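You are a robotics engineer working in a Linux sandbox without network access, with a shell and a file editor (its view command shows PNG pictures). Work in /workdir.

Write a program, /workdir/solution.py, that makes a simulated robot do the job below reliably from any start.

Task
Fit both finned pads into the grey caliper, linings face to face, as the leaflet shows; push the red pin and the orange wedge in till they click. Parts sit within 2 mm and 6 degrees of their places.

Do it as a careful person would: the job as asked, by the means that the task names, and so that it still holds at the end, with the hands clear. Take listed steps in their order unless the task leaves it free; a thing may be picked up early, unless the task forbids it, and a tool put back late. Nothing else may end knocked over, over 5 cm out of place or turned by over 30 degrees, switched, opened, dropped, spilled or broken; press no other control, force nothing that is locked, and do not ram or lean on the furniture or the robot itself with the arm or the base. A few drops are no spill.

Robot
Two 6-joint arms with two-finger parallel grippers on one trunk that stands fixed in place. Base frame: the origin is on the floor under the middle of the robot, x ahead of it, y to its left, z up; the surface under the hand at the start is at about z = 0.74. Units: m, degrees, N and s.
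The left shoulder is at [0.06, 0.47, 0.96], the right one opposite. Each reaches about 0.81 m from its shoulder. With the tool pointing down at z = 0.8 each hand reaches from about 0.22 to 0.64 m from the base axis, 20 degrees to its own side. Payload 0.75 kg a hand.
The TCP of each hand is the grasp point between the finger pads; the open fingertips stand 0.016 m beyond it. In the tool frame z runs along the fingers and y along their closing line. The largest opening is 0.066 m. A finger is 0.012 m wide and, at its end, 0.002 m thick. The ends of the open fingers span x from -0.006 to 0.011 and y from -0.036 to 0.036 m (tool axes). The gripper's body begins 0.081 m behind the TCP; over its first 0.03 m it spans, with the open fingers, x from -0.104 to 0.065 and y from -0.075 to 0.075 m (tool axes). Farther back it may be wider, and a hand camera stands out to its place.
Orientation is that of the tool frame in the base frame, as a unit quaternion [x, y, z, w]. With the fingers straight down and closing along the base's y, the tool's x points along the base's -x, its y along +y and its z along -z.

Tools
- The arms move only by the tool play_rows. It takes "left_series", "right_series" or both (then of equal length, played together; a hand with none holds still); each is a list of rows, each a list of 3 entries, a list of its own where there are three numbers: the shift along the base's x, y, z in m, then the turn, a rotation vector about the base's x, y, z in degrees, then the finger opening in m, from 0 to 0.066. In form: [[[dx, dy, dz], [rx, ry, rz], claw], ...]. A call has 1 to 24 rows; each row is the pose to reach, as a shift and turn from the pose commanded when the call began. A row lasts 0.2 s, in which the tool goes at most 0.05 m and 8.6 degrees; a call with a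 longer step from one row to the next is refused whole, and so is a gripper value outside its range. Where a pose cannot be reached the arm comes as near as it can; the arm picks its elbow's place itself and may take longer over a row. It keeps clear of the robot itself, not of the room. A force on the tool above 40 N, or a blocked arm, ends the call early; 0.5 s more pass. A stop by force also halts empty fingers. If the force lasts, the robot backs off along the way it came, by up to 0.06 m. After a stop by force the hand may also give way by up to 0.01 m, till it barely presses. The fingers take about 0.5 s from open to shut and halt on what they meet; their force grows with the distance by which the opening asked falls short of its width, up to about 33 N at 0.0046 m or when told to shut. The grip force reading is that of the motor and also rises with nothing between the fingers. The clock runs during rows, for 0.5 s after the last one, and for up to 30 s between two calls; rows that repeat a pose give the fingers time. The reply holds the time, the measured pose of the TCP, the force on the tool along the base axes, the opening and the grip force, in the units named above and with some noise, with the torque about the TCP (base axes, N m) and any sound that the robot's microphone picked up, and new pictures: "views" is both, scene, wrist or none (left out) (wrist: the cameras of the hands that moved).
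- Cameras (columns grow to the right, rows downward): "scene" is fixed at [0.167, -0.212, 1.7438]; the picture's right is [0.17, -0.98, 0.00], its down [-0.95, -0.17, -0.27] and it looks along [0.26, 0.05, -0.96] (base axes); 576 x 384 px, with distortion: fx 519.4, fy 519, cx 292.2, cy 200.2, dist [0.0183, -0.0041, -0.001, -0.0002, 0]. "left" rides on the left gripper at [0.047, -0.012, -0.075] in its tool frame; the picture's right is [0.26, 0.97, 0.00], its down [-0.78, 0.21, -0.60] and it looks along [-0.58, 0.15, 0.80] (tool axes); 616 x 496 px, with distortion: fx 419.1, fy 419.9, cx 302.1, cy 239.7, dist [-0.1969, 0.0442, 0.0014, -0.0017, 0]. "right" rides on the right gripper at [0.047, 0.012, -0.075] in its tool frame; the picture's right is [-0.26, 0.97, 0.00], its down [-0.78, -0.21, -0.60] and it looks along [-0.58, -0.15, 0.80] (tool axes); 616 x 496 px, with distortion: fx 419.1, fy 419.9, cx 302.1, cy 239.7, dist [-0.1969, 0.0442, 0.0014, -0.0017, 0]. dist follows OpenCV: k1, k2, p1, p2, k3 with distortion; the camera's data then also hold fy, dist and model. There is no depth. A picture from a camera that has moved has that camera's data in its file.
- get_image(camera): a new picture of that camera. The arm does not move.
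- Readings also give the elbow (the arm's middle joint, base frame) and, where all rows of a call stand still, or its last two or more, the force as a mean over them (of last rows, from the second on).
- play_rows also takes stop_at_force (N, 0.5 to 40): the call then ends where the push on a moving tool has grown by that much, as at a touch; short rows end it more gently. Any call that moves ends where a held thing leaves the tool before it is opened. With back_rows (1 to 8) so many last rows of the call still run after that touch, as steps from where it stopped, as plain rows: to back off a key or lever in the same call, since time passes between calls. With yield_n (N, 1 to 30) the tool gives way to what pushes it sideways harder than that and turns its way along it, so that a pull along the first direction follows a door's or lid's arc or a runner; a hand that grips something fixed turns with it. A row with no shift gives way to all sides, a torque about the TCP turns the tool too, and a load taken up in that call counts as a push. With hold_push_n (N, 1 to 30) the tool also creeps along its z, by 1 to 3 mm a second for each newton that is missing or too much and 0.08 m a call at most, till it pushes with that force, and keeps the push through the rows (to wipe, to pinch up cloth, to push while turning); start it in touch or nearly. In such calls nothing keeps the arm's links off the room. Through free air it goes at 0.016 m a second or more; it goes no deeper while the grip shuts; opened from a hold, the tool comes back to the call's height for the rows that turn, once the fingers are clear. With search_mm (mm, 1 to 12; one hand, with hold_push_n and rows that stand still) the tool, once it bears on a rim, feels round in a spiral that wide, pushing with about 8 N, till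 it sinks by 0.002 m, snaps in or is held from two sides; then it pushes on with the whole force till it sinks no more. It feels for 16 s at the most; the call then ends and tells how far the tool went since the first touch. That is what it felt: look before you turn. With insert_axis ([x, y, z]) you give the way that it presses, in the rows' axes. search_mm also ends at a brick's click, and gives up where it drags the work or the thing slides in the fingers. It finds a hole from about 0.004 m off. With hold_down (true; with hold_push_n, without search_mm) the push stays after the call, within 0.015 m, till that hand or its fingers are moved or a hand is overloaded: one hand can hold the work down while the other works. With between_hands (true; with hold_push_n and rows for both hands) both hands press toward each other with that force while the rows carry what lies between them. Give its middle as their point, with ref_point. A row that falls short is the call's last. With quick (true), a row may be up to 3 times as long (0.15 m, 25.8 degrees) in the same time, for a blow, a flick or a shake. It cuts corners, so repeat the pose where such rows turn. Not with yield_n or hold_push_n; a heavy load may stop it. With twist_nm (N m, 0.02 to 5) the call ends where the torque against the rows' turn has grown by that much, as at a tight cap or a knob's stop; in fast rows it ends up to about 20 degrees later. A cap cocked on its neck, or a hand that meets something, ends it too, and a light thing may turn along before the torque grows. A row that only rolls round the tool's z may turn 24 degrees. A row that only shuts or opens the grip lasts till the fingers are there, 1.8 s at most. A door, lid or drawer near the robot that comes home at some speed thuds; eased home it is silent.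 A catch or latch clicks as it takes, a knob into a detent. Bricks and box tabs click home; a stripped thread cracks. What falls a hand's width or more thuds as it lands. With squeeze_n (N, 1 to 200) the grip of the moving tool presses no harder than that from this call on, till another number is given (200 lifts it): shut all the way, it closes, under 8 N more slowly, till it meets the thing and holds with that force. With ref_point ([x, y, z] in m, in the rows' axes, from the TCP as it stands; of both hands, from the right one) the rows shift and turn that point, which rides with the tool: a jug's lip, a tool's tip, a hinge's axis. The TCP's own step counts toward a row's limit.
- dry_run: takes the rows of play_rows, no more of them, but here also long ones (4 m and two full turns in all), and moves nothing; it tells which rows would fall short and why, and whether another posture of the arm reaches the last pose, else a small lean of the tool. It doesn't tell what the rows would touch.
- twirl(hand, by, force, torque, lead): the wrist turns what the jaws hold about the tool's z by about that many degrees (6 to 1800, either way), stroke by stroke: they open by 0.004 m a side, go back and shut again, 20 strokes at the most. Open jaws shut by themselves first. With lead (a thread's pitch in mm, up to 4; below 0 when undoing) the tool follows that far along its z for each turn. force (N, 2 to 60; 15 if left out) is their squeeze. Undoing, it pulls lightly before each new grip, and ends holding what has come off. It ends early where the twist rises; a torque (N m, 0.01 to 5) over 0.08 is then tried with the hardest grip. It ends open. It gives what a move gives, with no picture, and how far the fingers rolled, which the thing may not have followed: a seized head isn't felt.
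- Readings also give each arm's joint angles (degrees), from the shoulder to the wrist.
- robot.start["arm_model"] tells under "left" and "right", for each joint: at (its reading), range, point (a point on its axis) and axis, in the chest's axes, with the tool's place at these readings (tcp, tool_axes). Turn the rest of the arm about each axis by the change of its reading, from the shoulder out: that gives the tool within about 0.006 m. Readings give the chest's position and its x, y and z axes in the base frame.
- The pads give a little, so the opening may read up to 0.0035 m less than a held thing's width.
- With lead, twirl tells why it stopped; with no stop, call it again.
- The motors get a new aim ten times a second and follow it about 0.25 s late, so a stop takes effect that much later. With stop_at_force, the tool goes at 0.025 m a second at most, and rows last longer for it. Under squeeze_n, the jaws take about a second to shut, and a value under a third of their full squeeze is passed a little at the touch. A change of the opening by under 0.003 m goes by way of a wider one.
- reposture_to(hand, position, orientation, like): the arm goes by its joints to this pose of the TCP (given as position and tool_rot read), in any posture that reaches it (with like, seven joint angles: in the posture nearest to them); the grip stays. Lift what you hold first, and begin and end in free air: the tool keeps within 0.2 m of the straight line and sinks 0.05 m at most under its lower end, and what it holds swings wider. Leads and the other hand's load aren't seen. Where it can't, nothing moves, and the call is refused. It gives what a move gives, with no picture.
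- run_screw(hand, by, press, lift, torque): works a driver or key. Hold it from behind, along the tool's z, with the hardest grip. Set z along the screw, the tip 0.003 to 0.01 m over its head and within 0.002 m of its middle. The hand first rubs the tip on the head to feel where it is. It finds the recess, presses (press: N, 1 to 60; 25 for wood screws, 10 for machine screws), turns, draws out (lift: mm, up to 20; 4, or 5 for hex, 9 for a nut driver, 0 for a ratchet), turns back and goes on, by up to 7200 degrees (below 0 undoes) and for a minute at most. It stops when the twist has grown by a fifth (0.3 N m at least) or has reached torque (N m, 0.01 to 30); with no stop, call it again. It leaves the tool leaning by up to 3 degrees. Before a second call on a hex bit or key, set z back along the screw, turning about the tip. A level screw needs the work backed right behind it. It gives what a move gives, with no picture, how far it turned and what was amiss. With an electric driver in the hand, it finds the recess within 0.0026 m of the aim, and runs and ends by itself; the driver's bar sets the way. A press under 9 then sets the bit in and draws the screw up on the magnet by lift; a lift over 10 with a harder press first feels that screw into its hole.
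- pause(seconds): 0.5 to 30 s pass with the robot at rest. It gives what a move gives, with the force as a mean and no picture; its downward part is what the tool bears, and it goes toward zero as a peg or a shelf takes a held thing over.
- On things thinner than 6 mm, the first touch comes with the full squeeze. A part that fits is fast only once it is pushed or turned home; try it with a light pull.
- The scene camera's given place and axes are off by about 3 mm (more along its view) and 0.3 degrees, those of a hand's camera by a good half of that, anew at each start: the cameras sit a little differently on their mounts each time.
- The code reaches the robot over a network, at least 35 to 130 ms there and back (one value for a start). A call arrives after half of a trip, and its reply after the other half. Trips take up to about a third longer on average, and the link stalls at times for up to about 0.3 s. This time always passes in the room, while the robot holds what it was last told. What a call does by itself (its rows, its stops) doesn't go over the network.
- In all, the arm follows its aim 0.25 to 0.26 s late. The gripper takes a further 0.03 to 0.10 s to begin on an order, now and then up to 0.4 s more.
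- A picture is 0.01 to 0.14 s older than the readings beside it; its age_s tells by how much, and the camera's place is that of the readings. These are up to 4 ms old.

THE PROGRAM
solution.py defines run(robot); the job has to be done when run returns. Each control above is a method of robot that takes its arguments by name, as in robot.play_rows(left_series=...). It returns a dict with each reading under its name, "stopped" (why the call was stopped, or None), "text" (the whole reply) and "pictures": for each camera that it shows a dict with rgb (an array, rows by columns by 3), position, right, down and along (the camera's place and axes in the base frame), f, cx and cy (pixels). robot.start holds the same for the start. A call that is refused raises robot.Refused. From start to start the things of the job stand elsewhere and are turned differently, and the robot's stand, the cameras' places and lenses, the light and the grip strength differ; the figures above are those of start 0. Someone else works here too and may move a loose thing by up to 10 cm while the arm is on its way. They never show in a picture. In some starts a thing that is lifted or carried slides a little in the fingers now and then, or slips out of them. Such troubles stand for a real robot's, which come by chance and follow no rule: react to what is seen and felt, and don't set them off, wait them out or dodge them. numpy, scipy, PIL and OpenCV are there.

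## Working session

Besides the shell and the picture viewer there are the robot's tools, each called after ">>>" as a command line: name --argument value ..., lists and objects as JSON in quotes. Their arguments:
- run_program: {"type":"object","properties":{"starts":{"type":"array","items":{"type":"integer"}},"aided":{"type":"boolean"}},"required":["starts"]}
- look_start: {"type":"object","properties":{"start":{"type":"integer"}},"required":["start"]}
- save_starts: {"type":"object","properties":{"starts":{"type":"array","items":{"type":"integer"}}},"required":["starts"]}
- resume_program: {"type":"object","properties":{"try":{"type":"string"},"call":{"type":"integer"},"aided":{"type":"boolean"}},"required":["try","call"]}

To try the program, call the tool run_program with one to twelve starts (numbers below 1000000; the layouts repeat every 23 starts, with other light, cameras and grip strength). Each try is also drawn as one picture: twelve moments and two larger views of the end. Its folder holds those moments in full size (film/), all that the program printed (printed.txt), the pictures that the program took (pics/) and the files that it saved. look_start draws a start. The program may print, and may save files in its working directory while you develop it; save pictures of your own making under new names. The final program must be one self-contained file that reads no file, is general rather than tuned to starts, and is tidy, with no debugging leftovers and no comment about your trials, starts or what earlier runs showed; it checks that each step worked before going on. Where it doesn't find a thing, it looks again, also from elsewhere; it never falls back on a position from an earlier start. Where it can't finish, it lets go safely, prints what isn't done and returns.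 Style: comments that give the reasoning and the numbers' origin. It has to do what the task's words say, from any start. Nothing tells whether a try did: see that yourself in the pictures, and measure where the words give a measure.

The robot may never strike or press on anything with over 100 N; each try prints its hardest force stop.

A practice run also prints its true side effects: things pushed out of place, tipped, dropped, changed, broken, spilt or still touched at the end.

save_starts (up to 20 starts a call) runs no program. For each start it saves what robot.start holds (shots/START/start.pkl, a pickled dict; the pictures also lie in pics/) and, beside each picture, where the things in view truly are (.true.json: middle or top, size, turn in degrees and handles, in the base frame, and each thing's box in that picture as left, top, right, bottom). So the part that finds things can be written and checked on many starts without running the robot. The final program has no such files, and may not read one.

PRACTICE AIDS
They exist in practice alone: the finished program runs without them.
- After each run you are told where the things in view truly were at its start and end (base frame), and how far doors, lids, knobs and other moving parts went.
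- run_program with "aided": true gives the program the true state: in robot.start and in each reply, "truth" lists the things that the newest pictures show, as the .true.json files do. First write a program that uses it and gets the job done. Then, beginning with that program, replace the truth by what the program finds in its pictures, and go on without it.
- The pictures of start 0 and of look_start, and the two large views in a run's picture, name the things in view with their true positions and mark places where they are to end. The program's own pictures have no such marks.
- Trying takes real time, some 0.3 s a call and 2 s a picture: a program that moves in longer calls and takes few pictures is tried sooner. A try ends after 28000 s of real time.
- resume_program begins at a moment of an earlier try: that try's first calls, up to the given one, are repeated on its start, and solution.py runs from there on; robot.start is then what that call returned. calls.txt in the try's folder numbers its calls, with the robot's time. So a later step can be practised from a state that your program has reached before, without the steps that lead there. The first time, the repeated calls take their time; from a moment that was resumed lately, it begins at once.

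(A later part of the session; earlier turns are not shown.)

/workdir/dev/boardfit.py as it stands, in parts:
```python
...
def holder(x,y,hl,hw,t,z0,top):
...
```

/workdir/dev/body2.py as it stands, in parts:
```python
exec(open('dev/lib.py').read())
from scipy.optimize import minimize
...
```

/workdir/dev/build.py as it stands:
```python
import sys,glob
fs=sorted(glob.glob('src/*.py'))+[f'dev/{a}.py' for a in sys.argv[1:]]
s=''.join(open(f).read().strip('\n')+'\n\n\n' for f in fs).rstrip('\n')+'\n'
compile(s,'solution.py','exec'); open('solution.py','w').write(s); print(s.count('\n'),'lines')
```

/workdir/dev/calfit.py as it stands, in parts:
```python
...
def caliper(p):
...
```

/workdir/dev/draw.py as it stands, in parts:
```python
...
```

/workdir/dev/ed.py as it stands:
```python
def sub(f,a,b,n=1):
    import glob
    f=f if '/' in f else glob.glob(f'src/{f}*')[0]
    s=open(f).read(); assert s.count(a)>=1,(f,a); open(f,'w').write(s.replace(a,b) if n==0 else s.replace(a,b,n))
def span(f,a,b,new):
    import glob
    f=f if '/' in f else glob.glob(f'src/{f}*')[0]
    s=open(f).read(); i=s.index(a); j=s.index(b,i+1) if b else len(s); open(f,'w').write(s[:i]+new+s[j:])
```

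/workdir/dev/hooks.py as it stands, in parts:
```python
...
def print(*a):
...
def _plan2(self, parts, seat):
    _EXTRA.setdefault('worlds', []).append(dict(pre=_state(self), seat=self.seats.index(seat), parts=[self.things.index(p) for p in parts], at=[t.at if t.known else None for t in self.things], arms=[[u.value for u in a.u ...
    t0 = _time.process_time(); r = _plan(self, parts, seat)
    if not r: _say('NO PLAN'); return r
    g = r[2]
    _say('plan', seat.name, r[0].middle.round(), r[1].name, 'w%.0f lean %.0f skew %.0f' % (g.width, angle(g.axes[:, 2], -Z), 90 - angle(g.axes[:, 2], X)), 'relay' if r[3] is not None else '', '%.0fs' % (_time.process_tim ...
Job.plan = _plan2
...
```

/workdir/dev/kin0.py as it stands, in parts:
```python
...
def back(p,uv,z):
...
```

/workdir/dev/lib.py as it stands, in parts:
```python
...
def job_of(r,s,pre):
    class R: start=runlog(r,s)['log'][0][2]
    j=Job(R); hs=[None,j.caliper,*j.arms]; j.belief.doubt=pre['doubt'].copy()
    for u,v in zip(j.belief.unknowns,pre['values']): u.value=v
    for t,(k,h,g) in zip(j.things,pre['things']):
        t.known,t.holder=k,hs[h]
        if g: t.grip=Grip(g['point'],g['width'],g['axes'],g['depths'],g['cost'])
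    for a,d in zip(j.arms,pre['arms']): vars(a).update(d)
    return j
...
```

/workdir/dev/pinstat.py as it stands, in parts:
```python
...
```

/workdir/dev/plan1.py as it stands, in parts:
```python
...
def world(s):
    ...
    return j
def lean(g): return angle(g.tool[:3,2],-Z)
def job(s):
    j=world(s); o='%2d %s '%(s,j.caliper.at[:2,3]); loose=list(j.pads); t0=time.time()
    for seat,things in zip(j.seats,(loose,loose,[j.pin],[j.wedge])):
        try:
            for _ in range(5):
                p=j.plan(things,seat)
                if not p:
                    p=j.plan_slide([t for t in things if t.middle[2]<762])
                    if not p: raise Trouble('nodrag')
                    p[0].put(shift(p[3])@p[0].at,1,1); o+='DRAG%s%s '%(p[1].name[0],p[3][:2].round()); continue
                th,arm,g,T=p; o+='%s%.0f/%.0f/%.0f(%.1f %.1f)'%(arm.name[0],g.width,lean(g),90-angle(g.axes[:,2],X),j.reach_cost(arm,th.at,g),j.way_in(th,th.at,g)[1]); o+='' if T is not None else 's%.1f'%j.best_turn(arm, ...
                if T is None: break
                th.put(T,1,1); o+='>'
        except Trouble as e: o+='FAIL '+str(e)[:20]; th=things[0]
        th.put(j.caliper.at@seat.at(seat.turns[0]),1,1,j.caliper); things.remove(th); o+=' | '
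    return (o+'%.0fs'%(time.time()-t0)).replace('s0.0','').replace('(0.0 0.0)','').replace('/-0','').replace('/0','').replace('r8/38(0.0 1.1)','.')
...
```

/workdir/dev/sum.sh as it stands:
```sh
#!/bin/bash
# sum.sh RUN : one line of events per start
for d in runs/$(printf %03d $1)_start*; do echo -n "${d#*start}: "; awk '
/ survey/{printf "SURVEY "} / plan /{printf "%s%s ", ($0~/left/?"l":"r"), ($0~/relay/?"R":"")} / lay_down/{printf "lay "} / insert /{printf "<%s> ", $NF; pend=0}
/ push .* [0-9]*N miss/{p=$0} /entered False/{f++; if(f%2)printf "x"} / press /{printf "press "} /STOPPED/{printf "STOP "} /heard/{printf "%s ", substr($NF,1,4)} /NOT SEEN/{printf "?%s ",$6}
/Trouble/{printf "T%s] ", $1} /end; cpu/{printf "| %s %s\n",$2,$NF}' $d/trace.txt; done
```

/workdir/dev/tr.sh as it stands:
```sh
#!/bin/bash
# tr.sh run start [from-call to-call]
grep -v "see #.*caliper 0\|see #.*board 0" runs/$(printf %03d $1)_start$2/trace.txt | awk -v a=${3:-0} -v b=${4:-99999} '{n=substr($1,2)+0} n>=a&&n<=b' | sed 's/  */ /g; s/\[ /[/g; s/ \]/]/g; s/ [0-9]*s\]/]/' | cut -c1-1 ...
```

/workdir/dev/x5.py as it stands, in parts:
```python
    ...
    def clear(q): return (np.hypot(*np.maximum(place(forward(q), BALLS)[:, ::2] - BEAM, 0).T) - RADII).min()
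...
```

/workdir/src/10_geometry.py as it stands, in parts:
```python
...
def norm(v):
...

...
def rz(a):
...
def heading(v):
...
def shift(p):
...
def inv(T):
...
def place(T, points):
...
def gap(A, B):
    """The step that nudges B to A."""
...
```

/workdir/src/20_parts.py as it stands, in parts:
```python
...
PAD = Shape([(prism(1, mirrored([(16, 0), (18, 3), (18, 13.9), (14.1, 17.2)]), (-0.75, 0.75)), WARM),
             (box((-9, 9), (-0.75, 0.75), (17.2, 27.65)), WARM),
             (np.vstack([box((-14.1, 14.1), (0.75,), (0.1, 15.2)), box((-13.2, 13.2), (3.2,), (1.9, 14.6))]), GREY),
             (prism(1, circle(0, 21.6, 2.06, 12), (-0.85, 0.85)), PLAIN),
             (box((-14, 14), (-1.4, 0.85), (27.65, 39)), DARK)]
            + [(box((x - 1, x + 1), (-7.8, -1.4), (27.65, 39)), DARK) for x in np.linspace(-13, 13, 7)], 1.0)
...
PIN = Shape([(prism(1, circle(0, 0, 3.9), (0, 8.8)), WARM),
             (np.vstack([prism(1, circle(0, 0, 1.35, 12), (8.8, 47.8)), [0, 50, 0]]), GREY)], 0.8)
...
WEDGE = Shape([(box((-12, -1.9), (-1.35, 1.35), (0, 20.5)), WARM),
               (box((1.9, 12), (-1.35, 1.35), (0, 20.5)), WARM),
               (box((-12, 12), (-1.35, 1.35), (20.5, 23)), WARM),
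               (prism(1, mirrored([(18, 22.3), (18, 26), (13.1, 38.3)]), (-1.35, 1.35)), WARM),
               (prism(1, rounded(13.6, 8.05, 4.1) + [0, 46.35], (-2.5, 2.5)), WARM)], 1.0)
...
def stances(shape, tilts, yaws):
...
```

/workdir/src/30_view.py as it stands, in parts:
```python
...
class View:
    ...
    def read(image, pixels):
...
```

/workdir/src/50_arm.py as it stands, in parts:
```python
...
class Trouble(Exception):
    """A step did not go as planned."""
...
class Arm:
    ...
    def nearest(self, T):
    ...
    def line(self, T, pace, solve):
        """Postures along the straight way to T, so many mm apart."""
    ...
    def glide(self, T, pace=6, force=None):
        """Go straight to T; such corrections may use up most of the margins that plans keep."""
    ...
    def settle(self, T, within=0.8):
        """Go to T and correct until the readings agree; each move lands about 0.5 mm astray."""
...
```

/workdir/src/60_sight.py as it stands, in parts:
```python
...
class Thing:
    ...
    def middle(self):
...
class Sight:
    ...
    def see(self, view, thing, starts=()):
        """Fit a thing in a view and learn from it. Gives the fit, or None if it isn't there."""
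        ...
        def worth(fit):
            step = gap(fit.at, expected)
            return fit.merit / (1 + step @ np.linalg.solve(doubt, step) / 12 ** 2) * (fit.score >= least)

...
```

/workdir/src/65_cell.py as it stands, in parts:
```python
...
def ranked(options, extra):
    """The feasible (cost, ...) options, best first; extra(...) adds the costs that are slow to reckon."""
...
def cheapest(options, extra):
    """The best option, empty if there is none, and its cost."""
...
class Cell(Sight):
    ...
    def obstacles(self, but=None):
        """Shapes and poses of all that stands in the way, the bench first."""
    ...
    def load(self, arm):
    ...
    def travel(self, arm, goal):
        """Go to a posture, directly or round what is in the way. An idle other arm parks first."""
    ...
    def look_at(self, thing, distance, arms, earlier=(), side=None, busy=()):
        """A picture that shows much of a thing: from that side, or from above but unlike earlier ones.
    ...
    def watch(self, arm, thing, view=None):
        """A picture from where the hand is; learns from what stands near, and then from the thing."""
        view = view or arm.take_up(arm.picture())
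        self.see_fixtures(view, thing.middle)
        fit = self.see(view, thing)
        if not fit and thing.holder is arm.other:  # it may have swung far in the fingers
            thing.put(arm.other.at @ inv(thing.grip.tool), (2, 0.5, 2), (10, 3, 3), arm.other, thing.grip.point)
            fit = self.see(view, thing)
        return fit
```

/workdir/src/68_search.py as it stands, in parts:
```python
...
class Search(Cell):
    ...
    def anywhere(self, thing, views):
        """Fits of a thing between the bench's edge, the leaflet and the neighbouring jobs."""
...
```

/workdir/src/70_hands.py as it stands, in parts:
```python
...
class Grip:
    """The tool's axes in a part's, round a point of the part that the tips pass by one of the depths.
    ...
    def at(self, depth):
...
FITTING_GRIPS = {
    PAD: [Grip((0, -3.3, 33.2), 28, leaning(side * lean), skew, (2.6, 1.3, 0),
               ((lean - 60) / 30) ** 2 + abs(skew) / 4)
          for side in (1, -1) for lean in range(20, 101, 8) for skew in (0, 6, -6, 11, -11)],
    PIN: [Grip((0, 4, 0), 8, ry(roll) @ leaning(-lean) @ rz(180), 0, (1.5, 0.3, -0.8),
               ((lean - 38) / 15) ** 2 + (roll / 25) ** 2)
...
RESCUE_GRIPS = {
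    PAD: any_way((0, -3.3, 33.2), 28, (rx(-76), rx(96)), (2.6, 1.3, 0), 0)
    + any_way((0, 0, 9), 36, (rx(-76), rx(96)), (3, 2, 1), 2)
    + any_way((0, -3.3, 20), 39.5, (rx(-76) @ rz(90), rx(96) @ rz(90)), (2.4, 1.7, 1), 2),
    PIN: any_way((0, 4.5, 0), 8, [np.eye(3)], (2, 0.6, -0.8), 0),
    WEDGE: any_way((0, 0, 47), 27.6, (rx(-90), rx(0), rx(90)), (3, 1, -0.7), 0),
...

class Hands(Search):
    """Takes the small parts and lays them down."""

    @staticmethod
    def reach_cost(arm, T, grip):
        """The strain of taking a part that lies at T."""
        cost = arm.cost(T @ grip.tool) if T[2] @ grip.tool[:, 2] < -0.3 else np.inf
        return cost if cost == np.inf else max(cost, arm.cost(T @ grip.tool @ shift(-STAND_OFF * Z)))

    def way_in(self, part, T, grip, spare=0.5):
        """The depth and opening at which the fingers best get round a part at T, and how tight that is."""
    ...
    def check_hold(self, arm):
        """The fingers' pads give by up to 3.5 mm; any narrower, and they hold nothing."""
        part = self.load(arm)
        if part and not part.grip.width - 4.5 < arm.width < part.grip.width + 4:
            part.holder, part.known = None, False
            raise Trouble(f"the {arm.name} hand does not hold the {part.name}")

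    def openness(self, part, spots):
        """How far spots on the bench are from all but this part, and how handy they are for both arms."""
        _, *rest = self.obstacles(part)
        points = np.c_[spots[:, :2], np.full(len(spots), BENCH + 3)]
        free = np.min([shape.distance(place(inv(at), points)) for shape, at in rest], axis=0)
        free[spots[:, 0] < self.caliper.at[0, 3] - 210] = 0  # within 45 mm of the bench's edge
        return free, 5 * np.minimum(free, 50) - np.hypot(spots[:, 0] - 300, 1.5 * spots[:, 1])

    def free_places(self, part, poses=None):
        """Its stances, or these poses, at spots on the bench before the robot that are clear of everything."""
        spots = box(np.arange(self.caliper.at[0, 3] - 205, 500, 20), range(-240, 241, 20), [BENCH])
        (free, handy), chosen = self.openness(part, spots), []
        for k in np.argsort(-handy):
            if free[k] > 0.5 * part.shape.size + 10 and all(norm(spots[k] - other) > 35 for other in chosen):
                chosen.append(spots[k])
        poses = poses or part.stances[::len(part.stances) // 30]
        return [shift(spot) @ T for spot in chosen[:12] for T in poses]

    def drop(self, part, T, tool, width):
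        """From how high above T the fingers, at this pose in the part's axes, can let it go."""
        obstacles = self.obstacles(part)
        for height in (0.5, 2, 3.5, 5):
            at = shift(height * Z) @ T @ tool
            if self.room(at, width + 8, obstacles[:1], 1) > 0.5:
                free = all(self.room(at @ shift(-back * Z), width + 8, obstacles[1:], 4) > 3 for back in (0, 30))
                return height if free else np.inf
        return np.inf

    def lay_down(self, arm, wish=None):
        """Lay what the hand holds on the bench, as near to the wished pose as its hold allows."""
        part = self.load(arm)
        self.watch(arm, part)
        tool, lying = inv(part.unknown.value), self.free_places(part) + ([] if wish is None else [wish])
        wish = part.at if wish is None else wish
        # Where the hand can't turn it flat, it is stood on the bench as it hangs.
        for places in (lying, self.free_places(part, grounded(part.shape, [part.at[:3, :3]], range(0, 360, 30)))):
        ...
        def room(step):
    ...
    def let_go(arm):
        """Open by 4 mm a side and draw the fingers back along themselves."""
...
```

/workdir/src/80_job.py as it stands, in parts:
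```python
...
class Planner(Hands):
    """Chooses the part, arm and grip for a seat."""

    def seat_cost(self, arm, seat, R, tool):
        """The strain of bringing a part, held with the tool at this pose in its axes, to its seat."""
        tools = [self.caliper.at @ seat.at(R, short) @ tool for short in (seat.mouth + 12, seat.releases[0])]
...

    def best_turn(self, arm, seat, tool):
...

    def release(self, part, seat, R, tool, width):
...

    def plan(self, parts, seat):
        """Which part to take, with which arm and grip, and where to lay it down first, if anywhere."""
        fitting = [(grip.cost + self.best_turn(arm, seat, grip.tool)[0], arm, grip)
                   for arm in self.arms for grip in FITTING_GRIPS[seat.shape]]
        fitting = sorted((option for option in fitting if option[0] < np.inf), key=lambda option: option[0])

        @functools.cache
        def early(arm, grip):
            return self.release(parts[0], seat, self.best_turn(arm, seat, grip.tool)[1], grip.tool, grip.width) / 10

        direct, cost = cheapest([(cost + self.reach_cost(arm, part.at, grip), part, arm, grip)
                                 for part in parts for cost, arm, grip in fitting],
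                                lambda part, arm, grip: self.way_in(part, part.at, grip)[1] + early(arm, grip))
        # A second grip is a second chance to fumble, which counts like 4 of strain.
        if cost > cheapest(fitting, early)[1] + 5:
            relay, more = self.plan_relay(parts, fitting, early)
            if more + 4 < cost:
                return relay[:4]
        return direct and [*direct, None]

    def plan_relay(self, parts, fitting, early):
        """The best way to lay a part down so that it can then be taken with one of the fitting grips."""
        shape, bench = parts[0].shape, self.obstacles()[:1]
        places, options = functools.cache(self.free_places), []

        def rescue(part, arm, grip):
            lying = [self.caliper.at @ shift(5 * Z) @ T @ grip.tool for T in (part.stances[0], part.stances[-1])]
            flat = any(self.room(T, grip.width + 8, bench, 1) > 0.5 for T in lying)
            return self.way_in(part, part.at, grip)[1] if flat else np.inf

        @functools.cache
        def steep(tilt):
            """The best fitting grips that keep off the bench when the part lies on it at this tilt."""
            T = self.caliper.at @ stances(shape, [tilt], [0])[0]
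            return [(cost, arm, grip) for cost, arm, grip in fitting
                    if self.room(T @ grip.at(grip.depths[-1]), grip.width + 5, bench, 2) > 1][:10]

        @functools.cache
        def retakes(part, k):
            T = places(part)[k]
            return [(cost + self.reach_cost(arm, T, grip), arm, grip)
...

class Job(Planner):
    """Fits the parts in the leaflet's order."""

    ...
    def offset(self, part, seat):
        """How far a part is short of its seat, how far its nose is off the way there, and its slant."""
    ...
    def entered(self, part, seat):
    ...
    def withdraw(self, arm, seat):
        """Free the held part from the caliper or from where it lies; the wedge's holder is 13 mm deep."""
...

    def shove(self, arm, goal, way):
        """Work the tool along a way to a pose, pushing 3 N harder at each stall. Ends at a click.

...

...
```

```bash
cd /workdir && python3 - <<'EOF'
exec(open('dev/ed.py').read())
span('80',"    def plan(self, parts, seat):","class Job(Planner)",'''    def plan(self, parts, seat):
        """Which part to take, with which arm and grip, and where to put it down first, if anywhere."""
        fitting = [(grip.cost + self.best_turn(arm, seat, grip.square)[0], arm, grip)
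                   for arm in self.arms for grip in FITTING_GRIPS[seat.shape]]
        fitting = sorted((option for option in fitting if option[0] < np.inf), key=lambda option: option[0])

        @functools.cache
        def early(arm, grip):
            _, R = self.best_turn(arm, seat, grip.square)
            return max(self.release(parts[0], seat, R, tool, grip.width) for tool in (grip.square, grip.tool)) / 10

        best, cost = cheapest([(cost + self.reach_cost(arm, part.at, grip), part, arm, grip, None)
                               for part in parts for cost, arm, grip in fitting],
                              lambda part, arm, grip, _: self.way_in(part, part.at, grip)[1] + early(arm, grip))
        least = cheapest(fitting, early)[1]
        for tilts, part in itertools.product(WAYS_DOWN[seat.shape], parts):
            # A second grip is a second chance to fumble, and toppling a third.
            fumble = 4 + 2 * (tilts[0] != tilts[1])
            if cost > least + fumble + 1:
                relay, more = self.plan_relay(part, tilts, fitting, early)
                if more + fumble < cost:
                    best, cost = [part, *relay[:3]], more + fumble
        return best

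    def plan_relay(self, part, tilts, fitting, early):
        """The best arm, grip and pose to put a part down so that one of the fitting grips can then take it."""
        def off_bench(tilt, height, tool, opening):
            T = self.caliper.at @ shift(height * Z) @ stances(part.shape, [tilt], [0])[0]
            return self.room(T @ tool, opening, self.obstacles()[:1], 2) > 1

        def rescue(arm, grip):
            fits = off_bench(tilts[0], 5, grip.square, grip.width + 8)
            return self.way_in(part, part.at, grip)[1] if fits else np.inf

        @functools.cache
        def retakes(k):
            return [(cost + self.reach_cost(arm, lying[k], grip), arm, grip) for cost, arm, grip in steep]

        def bound(k):
            return min((cost for cost, *_ in retakes(k)), default=np.inf)

        @functools.cache
        def retake(k):
            return cheapest(retakes(k), lambda arm, grip: early(arm, grip) + self.way_in(part, lying[k], grip)[1])[1]

        def tightness(arm, grip, T, k):
            cost = self.drop(part, T, grip.square, grip.width) / 5
            return cost if cost == np.inf else cost + retake(k) - bound(k)

        put, lying = (self.free_places(part, stances(part.shape, [tilt], range(0, 360, 20))) for tilt in tilts)
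        steep = [(cost, arm, grip) for cost, arm, grip in fitting
                 if off_bench(tilts[1], 0, grip.at(grip.depths[-1]), grip.width + 5)][:10]
        rescues = [(grip.cost + self.reach_cost(arm, part.at, grip), arm, grip)
                   for grip in RESCUE_GRIPS[part.shape] for arm in self.arms]
        return cheapest([(cost + self.reach_cost(arm, T, grip) + bound(k), arm, grip, T, k)
                         for cost, arm, grip in itertools.islice(ranked(rescues, rescue), 10)
                         for k, T in enumerate(put) if bound(k) < np.inf], tightness)


''')
sub('70','''

class Hands(Search)''','''
# The tilts at which a part may be let go over the bench, and at which it then lies. Stood on its
# edge, a pad topples from about 12 degrees on: so it can be turned over for the other arm.
WAYS_DOWN = {PAD: ((76, 76), (-96, -96), (-22, -96), (22, 76)), PIN: ((-3, -3),), WEDGE: ((88.5, 88.5), (-88.5, -88.5))}


class Hands(Search)''')
span('80',"        part = self.load(arm)\n\n        def reachable_turn","    def shove",'''        part = self.load(arm)

        def tool(short):
            return self.caliper.at @ seat.at(R, short) @ inv(part.unknown.value)

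        def release():
            hold = inv(part.unknown.value)
            short = self.release(part, seat, R, hold, arm.width)
            if short + self.seat_cost(arm, seat, R, hold) == np.inf or norm(gap(hold, part.grip.tool)[3:]) > 25:
                self.errand = arm, arm.q
                raise Trouble(f"the {seat.name} has slid too far in the fingers")
            return short

        def loosen(mm):
            self.check_hold(arm)
            part.loosen((mm, mm / 4, mm), (3 * mm, mm, mm), part.grip.point)

        self.watch(arm, part)
        _, R = self.best_turn(arm, seat, inv(part.unknown.value))
        release()
        seat.tried, seat.presses = True, 0
        self.sounds.clear()
        self.travel(arm, arm.nearest(tool(seat.mouth + 20)))
        loosen(1.5)
        self.watch(arm, part)
        # The hand's own camera can't tell how the part has swung about the fingers' closing line.
        # A pad shows best from its copper back.
        views, y = [], np.sign(seat.point[1]) if part in self.pads else -arm.side
        while not (views and self.watch(arm.other, part, views[-1])):
            if len(views) == 3:
                raise Trouble(f"the {seat.name} is not to be seen in the fingers")
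            views.append(self.look_at(part, 185, [arm.other], views, [-1, 0.4 * y, 0.35], [arm.at, tool(0)]))
        for _ in range(7):
            release()
            arm.settle(tool(seat.mouth + 6), 2)
            loosen(0.4)
            self.watch(arm, part)
            self.watch(arm.other, part)
            release()
            arm.settle(tool(seat.mouth + 3), 0.7 + np.abs(seat.way + 0.4 * X))
            arm.glide(tool(seat.mouth - 6), 2, force=0 * Z)
            loosen(0.7)
            if self.watch(arm.other, part) and self.entered(part, seat):
                break
            self.withdraw(arm, seat)
            loosen(2)
            self.watch(arm.other, part)
        else:
            raise Trouble(f"the {seat.name} does not enter the caliper")
        self.shove(arm, tool(release() or -5), self.caliper.at[:3, :3] @ seat.way)
        part.put(self.caliper.at @ seat.at(R, max(self.offset(part, seat)[0], 0)), 0.3, 0.7, self.caliper)
        self.let_go(arm)

''')
span('65',"        if not fit and thing.holder is arm.other:","        return fit",'''        if not fit and thing.holder in self.arms:  # it may have slid or swung far in the fingers
            thing.loosen((3, 0.5, 3), (10, 3, 3), thing.grip.point)
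            fit = self.see(view, thing, [thing.holder.at @ inv(thing.grip.tool)])
''')
sub('dev/lib.py',"if g: t.grip=Grip(g['point'],g['width'],g['axes'],g['depths'],g['cost'])","if g: t.grip=Grip.__new__(Grip); vars(t.grip).update(g)")
sub('dev/plan1.py',"g.axes[:,2]","g.tool[:3,2]"); sub('dev/hooks.py',"g.axes[:, 2]","g.tool[:3, 2]",0)
sub('dev/plan1.py',"th.put(T,1,1); o+='>'","tl=round(90-heading(T[2,1:])); fl=dict(WAYS_DOWN[PAD])[tl] if abs(tl)==22 else None; T=T if fl is None else shift([*place(T,PAD.middle)[:2],740])@stances(PAD,[fl],[heading(T[:,0])])[0]; th.put(T,1,1); o+='>FLIP>' if fl else '>'")
sub('dev/plan1.py',"j.best_turn(arm,seat,g.tool)","j.best_turn(arm,seat,g.square)")
EOF
time python3 dev/plan1.py
```

```text
 0 [500. -70.] l28/60(0.3 2.8)s1.3 | r28/60/6(0.0 1.2) | . | r28/42 | 12s
 1 [450.  80.] l28/60 | r28/60(0.3 0.6) | . | r28/50 | 2s
 2 [450. -20.] l28/52(0.0 0.1) | r28/68/11(0.2 1.0) | r8/40/-12(0.0 1.0) | r28/42(0.2 0.0) | 2s
 3 [450. -70.] l28/68/11(0.0 1.1) | l40/76(0.0 0.3)>r28/60 | . | r28/42 | 10s
 4 [450.  30.] l28/68(0.1 0.0) | r28/86(0.0 2.1)>r28/52 | . | r28/34 | 11s
 5 [450. -70.] l28/60 | l28/96>r28/60 | . | r28/34(0.0 0.6) | 9s
 6 [450.  80.] l28/60 | l40/76(0.0 0.3)>r28/60 | . | r28/50>r28/58(0.0 1.5) | 16s
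 7 [450. -70.] l28/52 | l28/76>r28/60 | . | r28/42 | 12s
 8 [450.  30.] l28/44 | r28/68(1.9 0.0) | r8/38(0.2 1.1) | r28/42 | 2s
 9 [450.  80.] l36/76(0.0 0.1)>l28/44 | r28/60/6(0.1 0.5) | r8/40/-12(0.0 1.0) | r28/50(1.4 0.0) | 14s
10 [ 500. -120.] r28/46(0.0 0.1)>FLIP>r28/76 | l28/116/8(1.3 3.7)>r28/60 | . | r28/42 | 10s
11 [500.  80.] l28/44 | r28/68s1.0 | r8/45(0.0 0.9)s0.1 | l28/27/6(0.0 0.5) | 1s
12 [450. -20.] l28/60(0.1 0.0) | l36/76>r28/60 | . | r28/42 | 8s
13 [500.  80.] l28/68(0.2 2.4) | l28/76>r28/68s1.0 | r8/40/-12(0.4 1.0)s0.3 | l28/30/16(2.4 0.0) | 6s
14 [450. -20.] l28/60 | l28/76>r28/60 | . | r28/26 | 12s
15 [450. -20.] r28/76>l28/44 | r28/106(0.1 0.0)>r28/60 | . | r28/42 | 18s
16 [ 500. -120.] r28/46(0.6 0.0)>FLIP>r28/52(0.0 1.0) | r28/60/-6(0.0 3.8) | . | r28/42 | 13s
17 [450.  80.] l28/52(0.6 1.7) | r28/84 | . | r28/50 | 2s
18 [ 450. -120.] r28/76>l28/68 | r36/76(0.0 0.4)>r28/60 | . | r28/42 | 17s
19 [450.  80.] l28/68 | l40/76(0.0 0.3)>r28/60 | r8/47/-11(0.0 0.7) | r28/50(0.1 0.0) | 6s
20 [ 450. -120.] l28/68 | r28/60 | r8/31(0.0 1.2) | r28/26 | 2s
21 [450.  80.] l28/44 | r28/52 | r8/40/-12(0.2 1.0) | l28/28/11(0.1 0.0) | 2smultiprocessing.pool.RemoteTraceback: 
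"""
Traceback (most recent call last):
  File "/workdir/dev/plan1.py", line 35, in job
    th.put(j.caliper.at@seat.at(seat.turns[0]),1,1,j.caliper); things.remove(th); o+=' | '
                                                               ~~~~~~~~~~~~~^^^^
ValueError: list.remove(x): x not in list
"""

The above exception was the direct cause of the following exception:

Traceback (most recent call last):
  File "/workdir/dev/plan1.py", line 39, in <module>
    for r in mp.Pool(2).imap(job,[int(a) for a in sys.argv[1:]] or range(23)): print(r,flush=True)
             ~~~~~~~~~~~~~~~^^^^^^^^^^^^^^^^^^^^^^^^^^^^^^^^^^^^^^^^^^^^^^^^^
ValueError: list.remove(x): x not in list

real	1m49.137s
user	3m20.010s
sys	0m0.266s
```

```bash
cd /workdir && python3 - <<'EOF'
exec(open('dev/ed.py').read())
span('80',"        @functools.cache\n        def retakes(k):","        put, lying =",'''        @functools.cache
        def retakes(k):
            return [(cost + self.reach_cost(arm, lying[k], grip), arm, grip) for cost, arm, grip in steep]

        def bound(k):
            return min([self.DETOUR] + [cost for cost, *_ in retakes(k)])

        @functools.cache
        def retake(k):
            _, cost = cheapest(retakes(k), lambda arm, grip: early(arm, grip) + self.way_in(part, lying[k], grip)[1])
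            return min(cost, self.DETOUR)

        def tightness(arm, grip, T, k):
            cost = self.drop(part, T, grip.square, grip.width) / 5
            return cost if cost == np.inf else cost + retake(k) - bound(k)

''')
sub('80',"for k, T in enumerate(put) if bound(k) < np.inf], tightness)","for k, T in enumerate(put)], tightness)")
sub('80','''    """Chooses the part, arm and grip for a seat."""
''','''    """Chooses the part, arm and grip for a seat."""

    DETOUR = 12  # the cost of a part that lies in the open, but has to be put down once more
''')
EOF
time python3 dev/plan1.py 22 10 16; cat > dev/t2.py <<'EOF'
from plan1 import *
def one(a):
    s,yaw=a; j=world(s); k=1 if s==22 else 0; pad=j.pads[1]
    if k: j.pads[0].put(j.caliper.at@j.seats[0].at(rz(0)),1,1,j.caliper)
    pad.put(j.free_places(pad,stances(PAD,[76],[yaw]))[0],1,1); p=j.plan([pad],j.seats[k])
    return s,yaw,pad.middle.round(),p and (p[1].name,round(lean(p[2])),p[3] is not None and round(90-heading(p[3][2,1:])))
import multiprocessing as mp
for r in mp.Pool(2).imap(one,itertools.product((22,10),range(0,360,30))): print(*r)
EOF
python3 dev/t2.py
```

```text
22 [500. 130.] l28/68(0.1 0.0) | l28/106/-8(0.0 1.8)>r28/46(0.2 0.3)>FLIP>l28/76(0.0 0.2) | r8/45(0.0 0.9)s1.0 | l28/26 | 11s
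10 [ 500. -120.] r28/46(0.0 0.1)>FLIP>r28/76 | l28/116/8(1.3 3.7)>r28/60 | . | r28/42 | 17s
16 [ 500. -120.] r28/46(0.6 0.0)>FLIP>r28/52(0.0 1.0) | r28/60/-6(0.0 3.8) | . | r28/42 | 19s
22 0 [295.   0. 743.] ('right', 46, -22)
22 30 [295.   0. 743.] ('right', 46, -22)
22 60 [295.   0. 743.] ('right', 47, -22)
22 90 [295.   0. 743.] ('left', 47, -22)
22 120 [295.   0. 743.] ('left', 47, -22)
22 150 [295.   0. 743.] ('left', 47, -22)
22 180 [295.   0. 743.] ('left', 46, -22)
22 210 [295.   0. 743.] ('right', 76, 76)
22 240 [295.   0. 743.] ('right', 76, 76)
22 270 [295.   0. 743.] ('right', 76, 76)
22 300 [295.   0. 743.] ('right', 76, 76)
22 330 [295.   0. 743.] ('left', 76, 76)
10 0 [295.   0. 743.] ('right', 46, -22)
10 30 [295.   0. 743.] ('right', 46, -22)
10 60 [295.   0. 743.] ('right', 46, -22)
10 90 [295.   0. 743.] ('right', 47, -22)
10 120 [295.   0. 743.] ('left', 46, -22)
10 150 [295.   0. 743.] ('left', 36, -22)
10 180 [295.   0. 743.] ('left', 36, -22)
10 210 [295.   0. 743.] ('right', 76, 76)
10 240 [295.   0. 743.] ('right', 76, 76)
10 270 [295.   0. 743.] ('right', 76, 76)
10 300 [295.   0. 743.] ('right', 76, 76)
10 330 [295.   0. 743.] ('left', 76, 76)
real	0m31.852s
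user	0m48.362s
sys	0m0.154s
```

```bash
cd /workdir && python3 - <<'EOF'
exec(open('dev/ed.py').read())
span('80',"        def bound(k):","        def tightness(arm, grip, T, k)",'''        def detour(k):
            """Failing that, it can be put down once more; lying crosswise it is the easiest to get at."""
            return 12 + 4 * abs(lying[k][0, 2])

        def bound(k):
            return min([detour(k)] + [cost for cost, *_ in retakes(k)])

        @functools.cache
        def retake(k):
            _, cost = cheapest(retakes(k), lambda arm, grip: early(arm, grip) + self.way_in(part, lying[k], grip)[1])
            return min(cost, detour(k))

''')
sub('80','''
    DETOUR = 12  # the cost of a part that lies in the open, but has to be put down once more
''','')
EOF
python3 dev/plan1.py 22; python3 dev/build.py hooks; python3 -c "print([(s,s%23) for s in (137,160,125,148,131,154)])"
```

```text
22 [500. 130.] l28/68(0.1 0.0) | l28/106/-8(0.0 1.8)>r28/46(0.2 0.3)>FLIP>l28/76(0.0 0.2) | r8/45(0.0 0.9)s1.0 | l28/26 | 7s
2076 lines
[(137, 22), (160, 22), (125, 10), (148, 10), (131, 16), (154, 16)]
```

>>> run_program --starts '[137,160,125,131]'

```text
start 137: the program ran to its end; ended at 880 s after 362 calls; force stops 0; side effects: none; picture: runs/030_start137/film.png
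truly, at the start (base frame, m): finned pad middle [0.364, 0.289, 0.743], turned -8.0 degrees; finned pad middle [0.521, 0.193, 0.743], turned -46.0 degrees; pad pin middle [0.362, -0.026, 0.766], turned 12.0 degrees; transport wedge middle [0.432, -0.033, 0.779], turned -92.0 degrees; pad board middle [0.45, 0.265, 0.752], turned -90.0 degrees; pin board middle [0.397, -0.031, 0.754], turned -92.0 degrees; chain box middle [0.375, -0.18, 0.754], turned -2.0 degrees; cleat box middle [0.36, -0.26, 0.753], turned 3.0 degrees; bar end stopper middle [0.4, 0.492, 0.768], turned -90.0 degrees; address label middle [0.54, -0.24, 0.815], turned -90.0 degrees; sealant bottle middle [0.335, -0.335, 0.777], turned -90.0 degrees; lock collar middle [0.4, 0.553, 0.772], turned 2.0 degrees; rim tape roll middle [0.42, -0.335, 0.753], turned -90.0 degrees; label feeder middle [0.566, -0.24, 0.777], turned -90.0 degrees
truly, at the end (base frame, m): finned pad middle [0.5, 0.123, 0.834], turned -90.0 degrees; finned pad middle [0.5, 0.137, 0.834], turned 90.0 degrees; pad pin middle [0.5, 0.123, 0.837], turned 0.0 degrees; transport wedge middle [0.5, 0.13, 0.847], turned -91.0 degrees; sealant bottle middle [0.335, -0.335, 0.777], turned -90.0 degrees; cleat box middle [0.36, -0.26, 0.753], turned 3.0 degrees; rim tape roll middle [0.42, -0.335, 0.753], turned -90.0 degrees; shipping carton left bottom flap middle [0.378, -0.485, 0.748], turned to 0.0 degrees (shut 90.0, open 0.0); pad board middle [0.45, 0.265, 0.752], turned -90.0 degrees; chain box middle [0.375, -0.18, 0.754], turned -2.0 degrees; address label middle [0.54, -0.24, 0.815], turned -90.0 degrees; shipping carton front bottom flap middle [0.374, -0.515, 0.742], turned to 0.0 degrees (shut 90.0, open 0.0); shipping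 carton left wall middle [0.465, -0.485, 0.748], turned to 2.0 degrees (shut 90.0, open 0.0); shipping carton middle [0.465, -0.515, 0.742], turned -90.0 degrees; label feeder middle [0.566, -0.24, 0.777], turned -90.0 degrees; right grip rest middle [0.4, 0.61, 0.756], turned -90.0 degrees
truly, parts that move: shipping carton left bottom flap turns from 90 (shut) to 0 (open) degrees: 0 at the start, 0 to 0 on the way, 0 at the end; shipping carton front bottom flap turns from 90 (shut) to 0 (open) degrees: 0 at the start, 0 to 0 on the way, 0 at the end; shipping carton left wall turns from 90 (shut) to 0 (open) degrees: 2 at the start, 2 to 2 on the way, 2 at the end; shipping carton left top flap turns from 90 (shut) to 0 (open) degrees: 0 at the start, 0 to 0 on the way, 0 at the end; shipping carton front top flap turns from 90 (shut) to 0 (open) degrees: 0 at the start, 0 to 0 on the way, 0 at the end
Trouble: the second pad has slid too far in the fingers.
Both pads, the pin and the wedge are fitted.

start 160: the program ran to its end; ended at 688 s after 291 calls; force stops 0; side effects: none; picture: runs/030_start160/film.png
truly, at the start (base frame, m): finned pad middle [0.364, 0.289, 0.743], turned -8.0 degrees; finned pad middle [0.521, 0.193, 0.743], turned -46.0 degrees; pad pin middle [0.362, -0.026, 0.766], turned 12.0 degrees; transport wedge middle [0.432, -0.032, 0.779], turned -92.0 degrees; pad board middle [0.45, 0.265, 0.752], turned -90.0 degrees; bar end stopper middle [0.4, 0.492, 0.768], turned -90.0 degrees; pin board middle [0.397, -0.031, 0.754], turned -92.0 degrees; chain box middle [0.375, -0.18, 0.754], turned -2.0 degrees; lock collar middle [0.4, 0.554, 0.772], turned 2.0 degrees; cleat box middle [0.36, -0.26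, 0.753], turned 3.0 degrees; address label middle [0.54, -0.24, 0.815], turned -90.0 degrees; sealant bottle middle [0.335, -0.335, 0.777], turned -90.0 degrees; brake leaflet middle [0.723, 0.109, 0.873], turned -89.0 degrees; right grip rest middle [0.4, 0.61, 0.756], turned -90.0 degrees
truly, at the end (base frame, m): finned pad middle [0.5, 0.123, 0.834], turned -90.0 degrees; finned pad middle [0.5, 0.137, 0.834], turned 90.0 degrees; pad pin middle [0.5, 0.123, 0.837], turned -1.0 degrees; transport wedge middle [0.5, 0.13, 0.847], turned -90.0 degrees; sealant bottle middle [0.335, -0.335, 0.777], turned -90.0 degrees; cleat box middle [0.36, -0.26, 0.753], turned 3.0 degrees; rim tape roll middle [0.42, -0.335, 0.753], turned -90.0 degrees; shipping carton left bottom flap middle [0.378, -0.485, 0.748], turned to 0.0 degrees (shut 90.0, open 0.0); chain box middle [0.375, -0.18, 0.754], turned -2.0 degrees; pad board middle [0.45, 0.265, 0.752], turned -90.0 degrees; address label middle [0.54, -0.24, 0.815], turned -90.0 degrees; shipping carton front bottom flap middle [0.374, -0.515, 0.742], turned to 0.0 degrees (shut 90.0, open 0.0); shipping carton left wall middle [0.465, -0.485, 0.748], turned to 2.0 degrees (shut 90.0, open 0.0); shipping carton middle [0.465, -0.515, 0.742], turned -90.0 degrees; label feeder middle [0.566, -0.24, 0.777], turned -90.0 degrees; shipping carton left top flap middle [0.553, -0.485, 0.748], turned to 0.0 degrees (shut 90.0, open 0.0)
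truly, parts that move: shipping carton left bottom flap turns from 90 (shut) to 0 (open) degrees: 0 at the start, 0 to 0 on the way, 0 at the end; shipping carton front bottom flap turns from 90 (shut) to 0 (open) degrees: 0 at the start, 0 to 0 on the way, 0 at the end; shipping carton left wall turns from 90 (shut) to 0 (open) degrees: 2 at the start, 2 to 2 on the way, 2 at the end; shipping carton left top flap turns from 90 (shut) to 0 (open) degrees: 0 at the start, 0 to 0 on the way, 0 at the end
Trouble: the second pad has slid too far in the fingers.
Both pads, the pin and the wedge are fitted.

start 125: the program ran to its end; ended at 720 s after 301 calls; force stops 0; side effects: none; picture: runs/030_start125/film.png
truly, at the start (base frame, m): finned pad middle [0.481, -0.063, 0.743], turned -94.0 degrees; finned pad middle [0.401, -0.057, 0.743], turned 150.0 degrees; pad pin middle [0.315, -0.19, 0.766], turned 19.0 degrees; transport wedge middle [0.385, -0.187, 0.779], turned -84.0 degrees; pad board middle [0.45, 0.015, 0.752], turned -90.0 degrees; chain box middle [0.375, -0.43, 0.754], turned -2.0 degrees; bar end stopper middle [0.4, 0.242, 0.768], turned -90.0 degrees; address label middle [0.54, -0.49, 0.815], turned -90.0 degrees; cleat box middle [0.36, -0.51, 0.753], turned 3.0 degrees; pin board middle [0.351, -0.19, 0.754], turned -84.0 degrees; lock collar middle [0.4, 0.303, 0.772], turned 2.0 degrees; label feeder middle [0.566, -0.49, 0.777], turned -90.0 degrees; sealant bottle middle [0.335, -0.585, 0.777], turned -90.0 degrees; rim tape roll middle [0.42, -0.585, 0.753], turned -90.0 degrees; brake leaflet middle [0.705, -0.122, 0.873], turned -97.0 degrees; right grip rest middle [0.4, 0.36, 0.756], turned -90.0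 degrees
truly, at the end (base frame, m): finned pad middle [0.5, -0.113, 0.835], turned 90.0 degrees; finned pad middle [0.5, -0.127, 0.834], turned -90.0 degrees; pad pin middle [0.5, -0.127, 0.837], turned -1.0 degrees; transport wedge middle [0.5, -0.12, 0.847], turned 90.0 degrees; lock collar middle [0.4, 0.303, 0.772], turned 2.0 degrees; flanged grip middle [0.4, 0.397, 0.772], turned -3.0 degrees; bar end stopper middle [0.4, 0.242, 0.768], turned -90.0 degrees; right grip rest middle [0.4, 0.36, 0.756], turned -90.0 degrees; chain box middle [0.375, -0.43, 0.754], turned -2.0 degrees; pin board middle [0.35, -0.19, 0.754], turned -84.0 degrees; cleat box middle [0.36, -0.51, 0.753], turned 3.0 degrees; address label middle [0.54, -0.49, 0.815], turned -90.0 degrees; sealant bottle middle [0.335, -0.585, 0.777], turned -90.0 degrees; rim tape roll middle [0.42, -0.585, 0.753], turned -90.0 degrees; label feeder middle [0.566, -0.49, 0.777], turned -90.0 degrees
Both pads, the pin and the wedge are fitted.

start 131: the program ran to its end; ended at 559 s after 229 calls; force stops 0; side effects: none; picture: runs/030_start131/film.png
truly, at the start (base frame, m): finned pad middle [0.386, -0.058, 0.743], turned 130.0 degrees; finned pad middle [0.565, -0.248, 0.743], turned -143.0 degrees; pad pin middle [0.43, -0.228, 0.766], turned -14.0 degrees; transport wedge middle [0.49, -0.264, 0.779], turned -118.0 degrees; pad board middle [0.45, 0.015, 0.752], turned -90.0 degrees; address label middle [0.54, -0.49, 0.815], turned -90.0 degrees; chain box middle [0.375, -0.43, 0.754], turned -2.0 degrees; pin board middle [0.459, -0.247, 0.754], turned -118.0 degrees; cleat box middle [0.36, -0.51, 0.753], turned 3.0 degrees; label feeder middle [0.566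, -0.49, 0.777], turned -90.0 degrees; bar end stopper middle [0.4, 0.242, 0.768], turned -90.0 degrees; sealant bottle middle [0.335, -0.585, 0.777], turned -90.0 degrees; rim tape roll middle [0.42, -0.585, 0.753], turned -90.0 degrees; lock collar middle [0.4, 0.303, 0.772], turned 2.0 degrees; brake leaflet middle [0.714, -0.127, 0.873], turned -89.0 degrees; right grip rest middle [0.4, 0.36, 0.756], turned -90.0 degrees
truly, at the end (base frame, m): finned pad middle [0.5, -0.127, 0.834], turned -90.0 degrees; finned pad middle [0.5, -0.113, 0.835], turned 90.0 degrees; pad pin middle [0.5, -0.127, 0.836], turned -180.0 degrees; transport wedge middle [0.5, -0.12, 0.847], turned -89.0 degrees; lock collar middle [0.4, 0.303, 0.772], turned 2.0 degrees; flanged grip middle [0.4, 0.397, 0.772], turned -3.0 degrees; bar end stopper middle [0.4, 0.242, 0.768], turned -90.0 degrees; chain box middle [0.375, -0.43, 0.754], turned -2.0 degrees; right grip rest middle [0.4, 0.36, 0.756], turned -90.0 degrees; cleat box middle [0.36, -0.51, 0.753], turned 3.0 degrees; pin board middle [0.458, -0.247, 0.754], turned -118.0 degrees; address label middle [0.54, -0.49, 0.815], turned -90.0 degrees; sealant bottle middle [0.335, -0.585, 0.777], turned -90.0 degrees; rim tape roll middle [0.42, -0.585, 0.753], turned -90.0 degrees; label feeder middle [0.566, -0.49, 0.777], turned -90.0 degrees
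truly, parts that move: shipping carton left top flap turns from 90 (shut) to 0 (open) degrees: 0 at the start, 0 to 0 on the way, 0 at the end; shipping carton left wall turns from 90 (shut) to 0 (open) degrees: 2 at the start, 2 to 2 on the way, 2 at the end
Both pads, the pin and the wedge are fitted.
```

```bash
cd /workdir; bash dev/sum.sh 30; python3 dev/pinstat.py pin 30; python3 dev/pinstat.py pad 30 | sed 's/ [0-9.]*\[[-0-9,]*\]/ f/g'; for s in 137 160; do bash dev/tr.sh 30 $s | grep -v "push\|inspect\|take" | awk '/plan second/{on=1} /plan pin/{on=0} on' | grep -A12 "insert" | grep -v "entered" | cut -c1-110 | head -30; done; grep -h "view from" runs/030_start1{25,31}/trace.txt | head -20
```

```text
125: SURVEY ?caliper ?pad rR lay r <pad> ?pad ?pad xxlR lay r <pad> xr <pin> snap r <wedge> snap | 720s] 172s
131: SURVEY rR lay r <pad> r <pad> r <pin> snap r <wedge> snap | 559s] 147s
137: SURVEY l <pad> xlR lay rR lay l <pad> T[147] xlay l <pad> lR xlay l <pad> ?pad r <pin> press snap l <wedge> snap | 880s] 180s
160: SURVEY l <pad> lR lay rR lay l <pad> T[134] lay l <pad> r <pin> press snap l <wedge> snap | 688s] 152s

030_125 .E(0.5 -34.4 -0.2) ...3[0,0] 1[0,0] 4[0,0] 4[0,0] 7[0,0] 5[0,0] 5[0,0] 5[0,0] 8[0,0] snap 8[0,0] E(-0.0 0.0 -0.0) 
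030_131 .E(-0.0 -33.9 0.1) ...3[0,0] 3[0,0] 3[1,0] 6[0,0] 6[0,1] 6[0,1] 6[0,1] 6[0,0] 6[0,0] snap 6[0,0] E(-0.0 -0.0 -0.0) 
030_137 .E(0.8 -35.3 -0.8) .....3[1,-1] 4[-1,1] 3[1,0] 6[1,0] 6[0,0] 6[0,0] 4[0,0] E(0.0 -4.4 -0.0) 
030_160 .E(0.0 -34.2 -0.3) .......3[1,0] 3[0,0] 3[0,0] 3[0,0] E(0.0 -4.6 -0.0) 

030_125 f f f x(1.9 -2.8 36.9) .x(-0.3 -0.3 24.5) f x(0.5 0.5 35.7) .E(0.3 0.1 20.6) f E(0.0 0.0 4.9) 
030_125 .x(2.0 -0.4 24.4) ...x(3.9 -2.5 34.5) .E(-0.1 0.2 18.6) ..E(-0.2 2.8 0.7) E(0.0 0.0 12.0) 
030_131 .E(-0.4 0.4 20.1) .....E(-0.0 -0.0 4.1) 
030_131 .E(-0.4 -0.2 20.1) ...E(-0.0 0.5 0.5) E(0.0 -0.0 10.7) 
030_137 .x(2.0 -0.2 24.8) f x(1.3 -0.5 35.5) .E(-0.6 -0.3 19.4) ...E(-0.0 0.0 10.2) 
030_137 
030_137 .E(-0.7 0.3 20.4) ...E(-0.1 0.3 0.1) E(0.0 -0.0 10.4) 
030_137 .E(-0.5 0.2 19.4) ..E(-0.1 0.3 0.1) E(0.0 0.0 11.5) 
030_160 .E(-0.0 0.2 21.6) f E(0.0 -0.0 11.2) 
030_160 
030_160 .E(0.2 0.1 19.1) ..E(-0.2 0.1 0.3) E(0.0 -0.0 13.3) 
[141] insert left second pad
[142] see #77 l pad 0.47 n290 [0.9 0.5 0.5 0.4 -0.3 0.2]
[145] see #79 l pad 0.43 n290 [0. -0.1 -0.1 0.3 -0.1 0.4]
[147] see #81 r pad 0.52 n256 [0.1 0.5 0.4 -0.2 -0.1 0.1]
[147] >> Trouble: the second pad has slid too far in the fingers.
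[148] lay_down left
[149] see #83 l pad 0.44 n289 [-0. -0.1 -0. -0.1 0.1 -0.1]
[161] see #86 l pad 0.54 n313 [-0.2 -0.2 -0.1 -0.8 0.5 0.1]
[161] see #87 r pad 0.51 n384 [-0. 0. 0.3 0.7 -0.4 -0.]
[161] plan second pad [374. 120. 745.] left w28 lean 60 skew 0 0s
[164] see #88 l pad 0.44 n356 [-0.2 0.1 -0.1 0.3 0.2 0.2]
--
[169] insert left second pad
[170] see #90 l pad 0.39 n259 [0.7 0.8 1.4 0.6 -0.1 0.4]
[172] see #92 l pad 0.42 n257 [0.1 0.3 0.4 -0.1 -0.2 0.3]
[174] see #94 r pad 0.48 n250 [0.1 0.3 0.5 -0.3 -0.1 0.]
[176] see #96 l pad 0.39 n258 [0. -0. -0.2 0.4 -0.1 -0.1]
[177] see #98 r pad 0.46 n256 [0.1 0. 0.2 -0.1 -0. 0.1]
[180] see #100 r pad 0.51 n241 [0.1 0.2 0.2 0.1 -0. 0.1]
[186] measure pad second pad
[192] see #103 l pad 0.22 n165 [-0.4 -2.5 -2.8 -11.9 11.3 -2.9]
[192] see #104 l pad 0.29 n255 [-1.1 0. 1.9 0.7 -4.1 0.9]
--
[230] insert left second pad
[231] see #115 l pad 0.42 n250 [0.8 -0.3 0.5 0.1 -0.9 1.2]
[234] see #117 l pad 0.40 n243 [0.1 0.2 0.5 -0.2 -0.6 0.2]
[236] see #119 r pad 0.50 n248 [0.1 0.4 0.5 0. -0.1 0.1]
[238] see #121 l pad 0.42 n243 [-0. 0. -0.1 0.3 -0. -0.]
[239] see #123 r pad 0.45 n256 [0.1 -0. 0.2 -0.4 -0. 0.2]
[242] see #125 r pad 0.50 n243 [0. -0.2 0.3 0.6 0.1 -0.]
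[133] insert left second pad
[134] see #72 l pad 0.50 n289 [0. -0.2 0.2 0.1 -0.2 -0.1]
[134] >> Trouble: the second pad has slid too far in the fingers.
[135] lay_down left
[136] see #75 l pad 0.50 n289 [-0. -0. 0. 0. -0. 0.]
[146] see #80 l pad 0.61 n312 [-0.8 -0.6 0. 0.1 1. 0.]
[146] see #81 r pad 0.64 n387 [0. 0.1 0.7 -0.1 -0.9 -0.]
[146] plan second pad [413. 59. 746.] left w28 lean 68 skew 0 0s
[149] see #83 l pad 0.51 n375 [0.7 -0.2 0.1 0.1 0.1 0.3]
[151] see #84 l pad 0.46 n367 [-0.2 -0. -0.4 0.1 0. -0.1]
[157] insert left second pad
[158] see #85 l pad 0.49 n278 [-0.3 -1.2 0.6 0.1 0.3 -0.7]
[161] see #87 l pad 0.56 n281 [0.1 0.3 0.2 0.2 0.1 0.1]
[163] see #89 r pad 0.46 n247 [0.1 0.2 0.4 0.1 -0. 0.]
[165] see #91 l pad 0.48 n280 [-0. -0. -0.1 -0.1 0.1 -0.1]
[166] see #93 r pad 0.45 n247 [-0.1 -0.3 -0.9 -0.1 0. -0.]
[169] see #95 r pad 0.46 n237 [0.1 0.2 0.8 0.2 0.1 -0.1]
[174] measure pad second pad
[180] see #98 l pad 0.22 n265 [0. -0.1 0.4 -1.1 0.1 0.1]
[180] see #99 l pad 0.34 n259 [0.1 -0. -0.1 -0.1 -0.2 -0.1]
```

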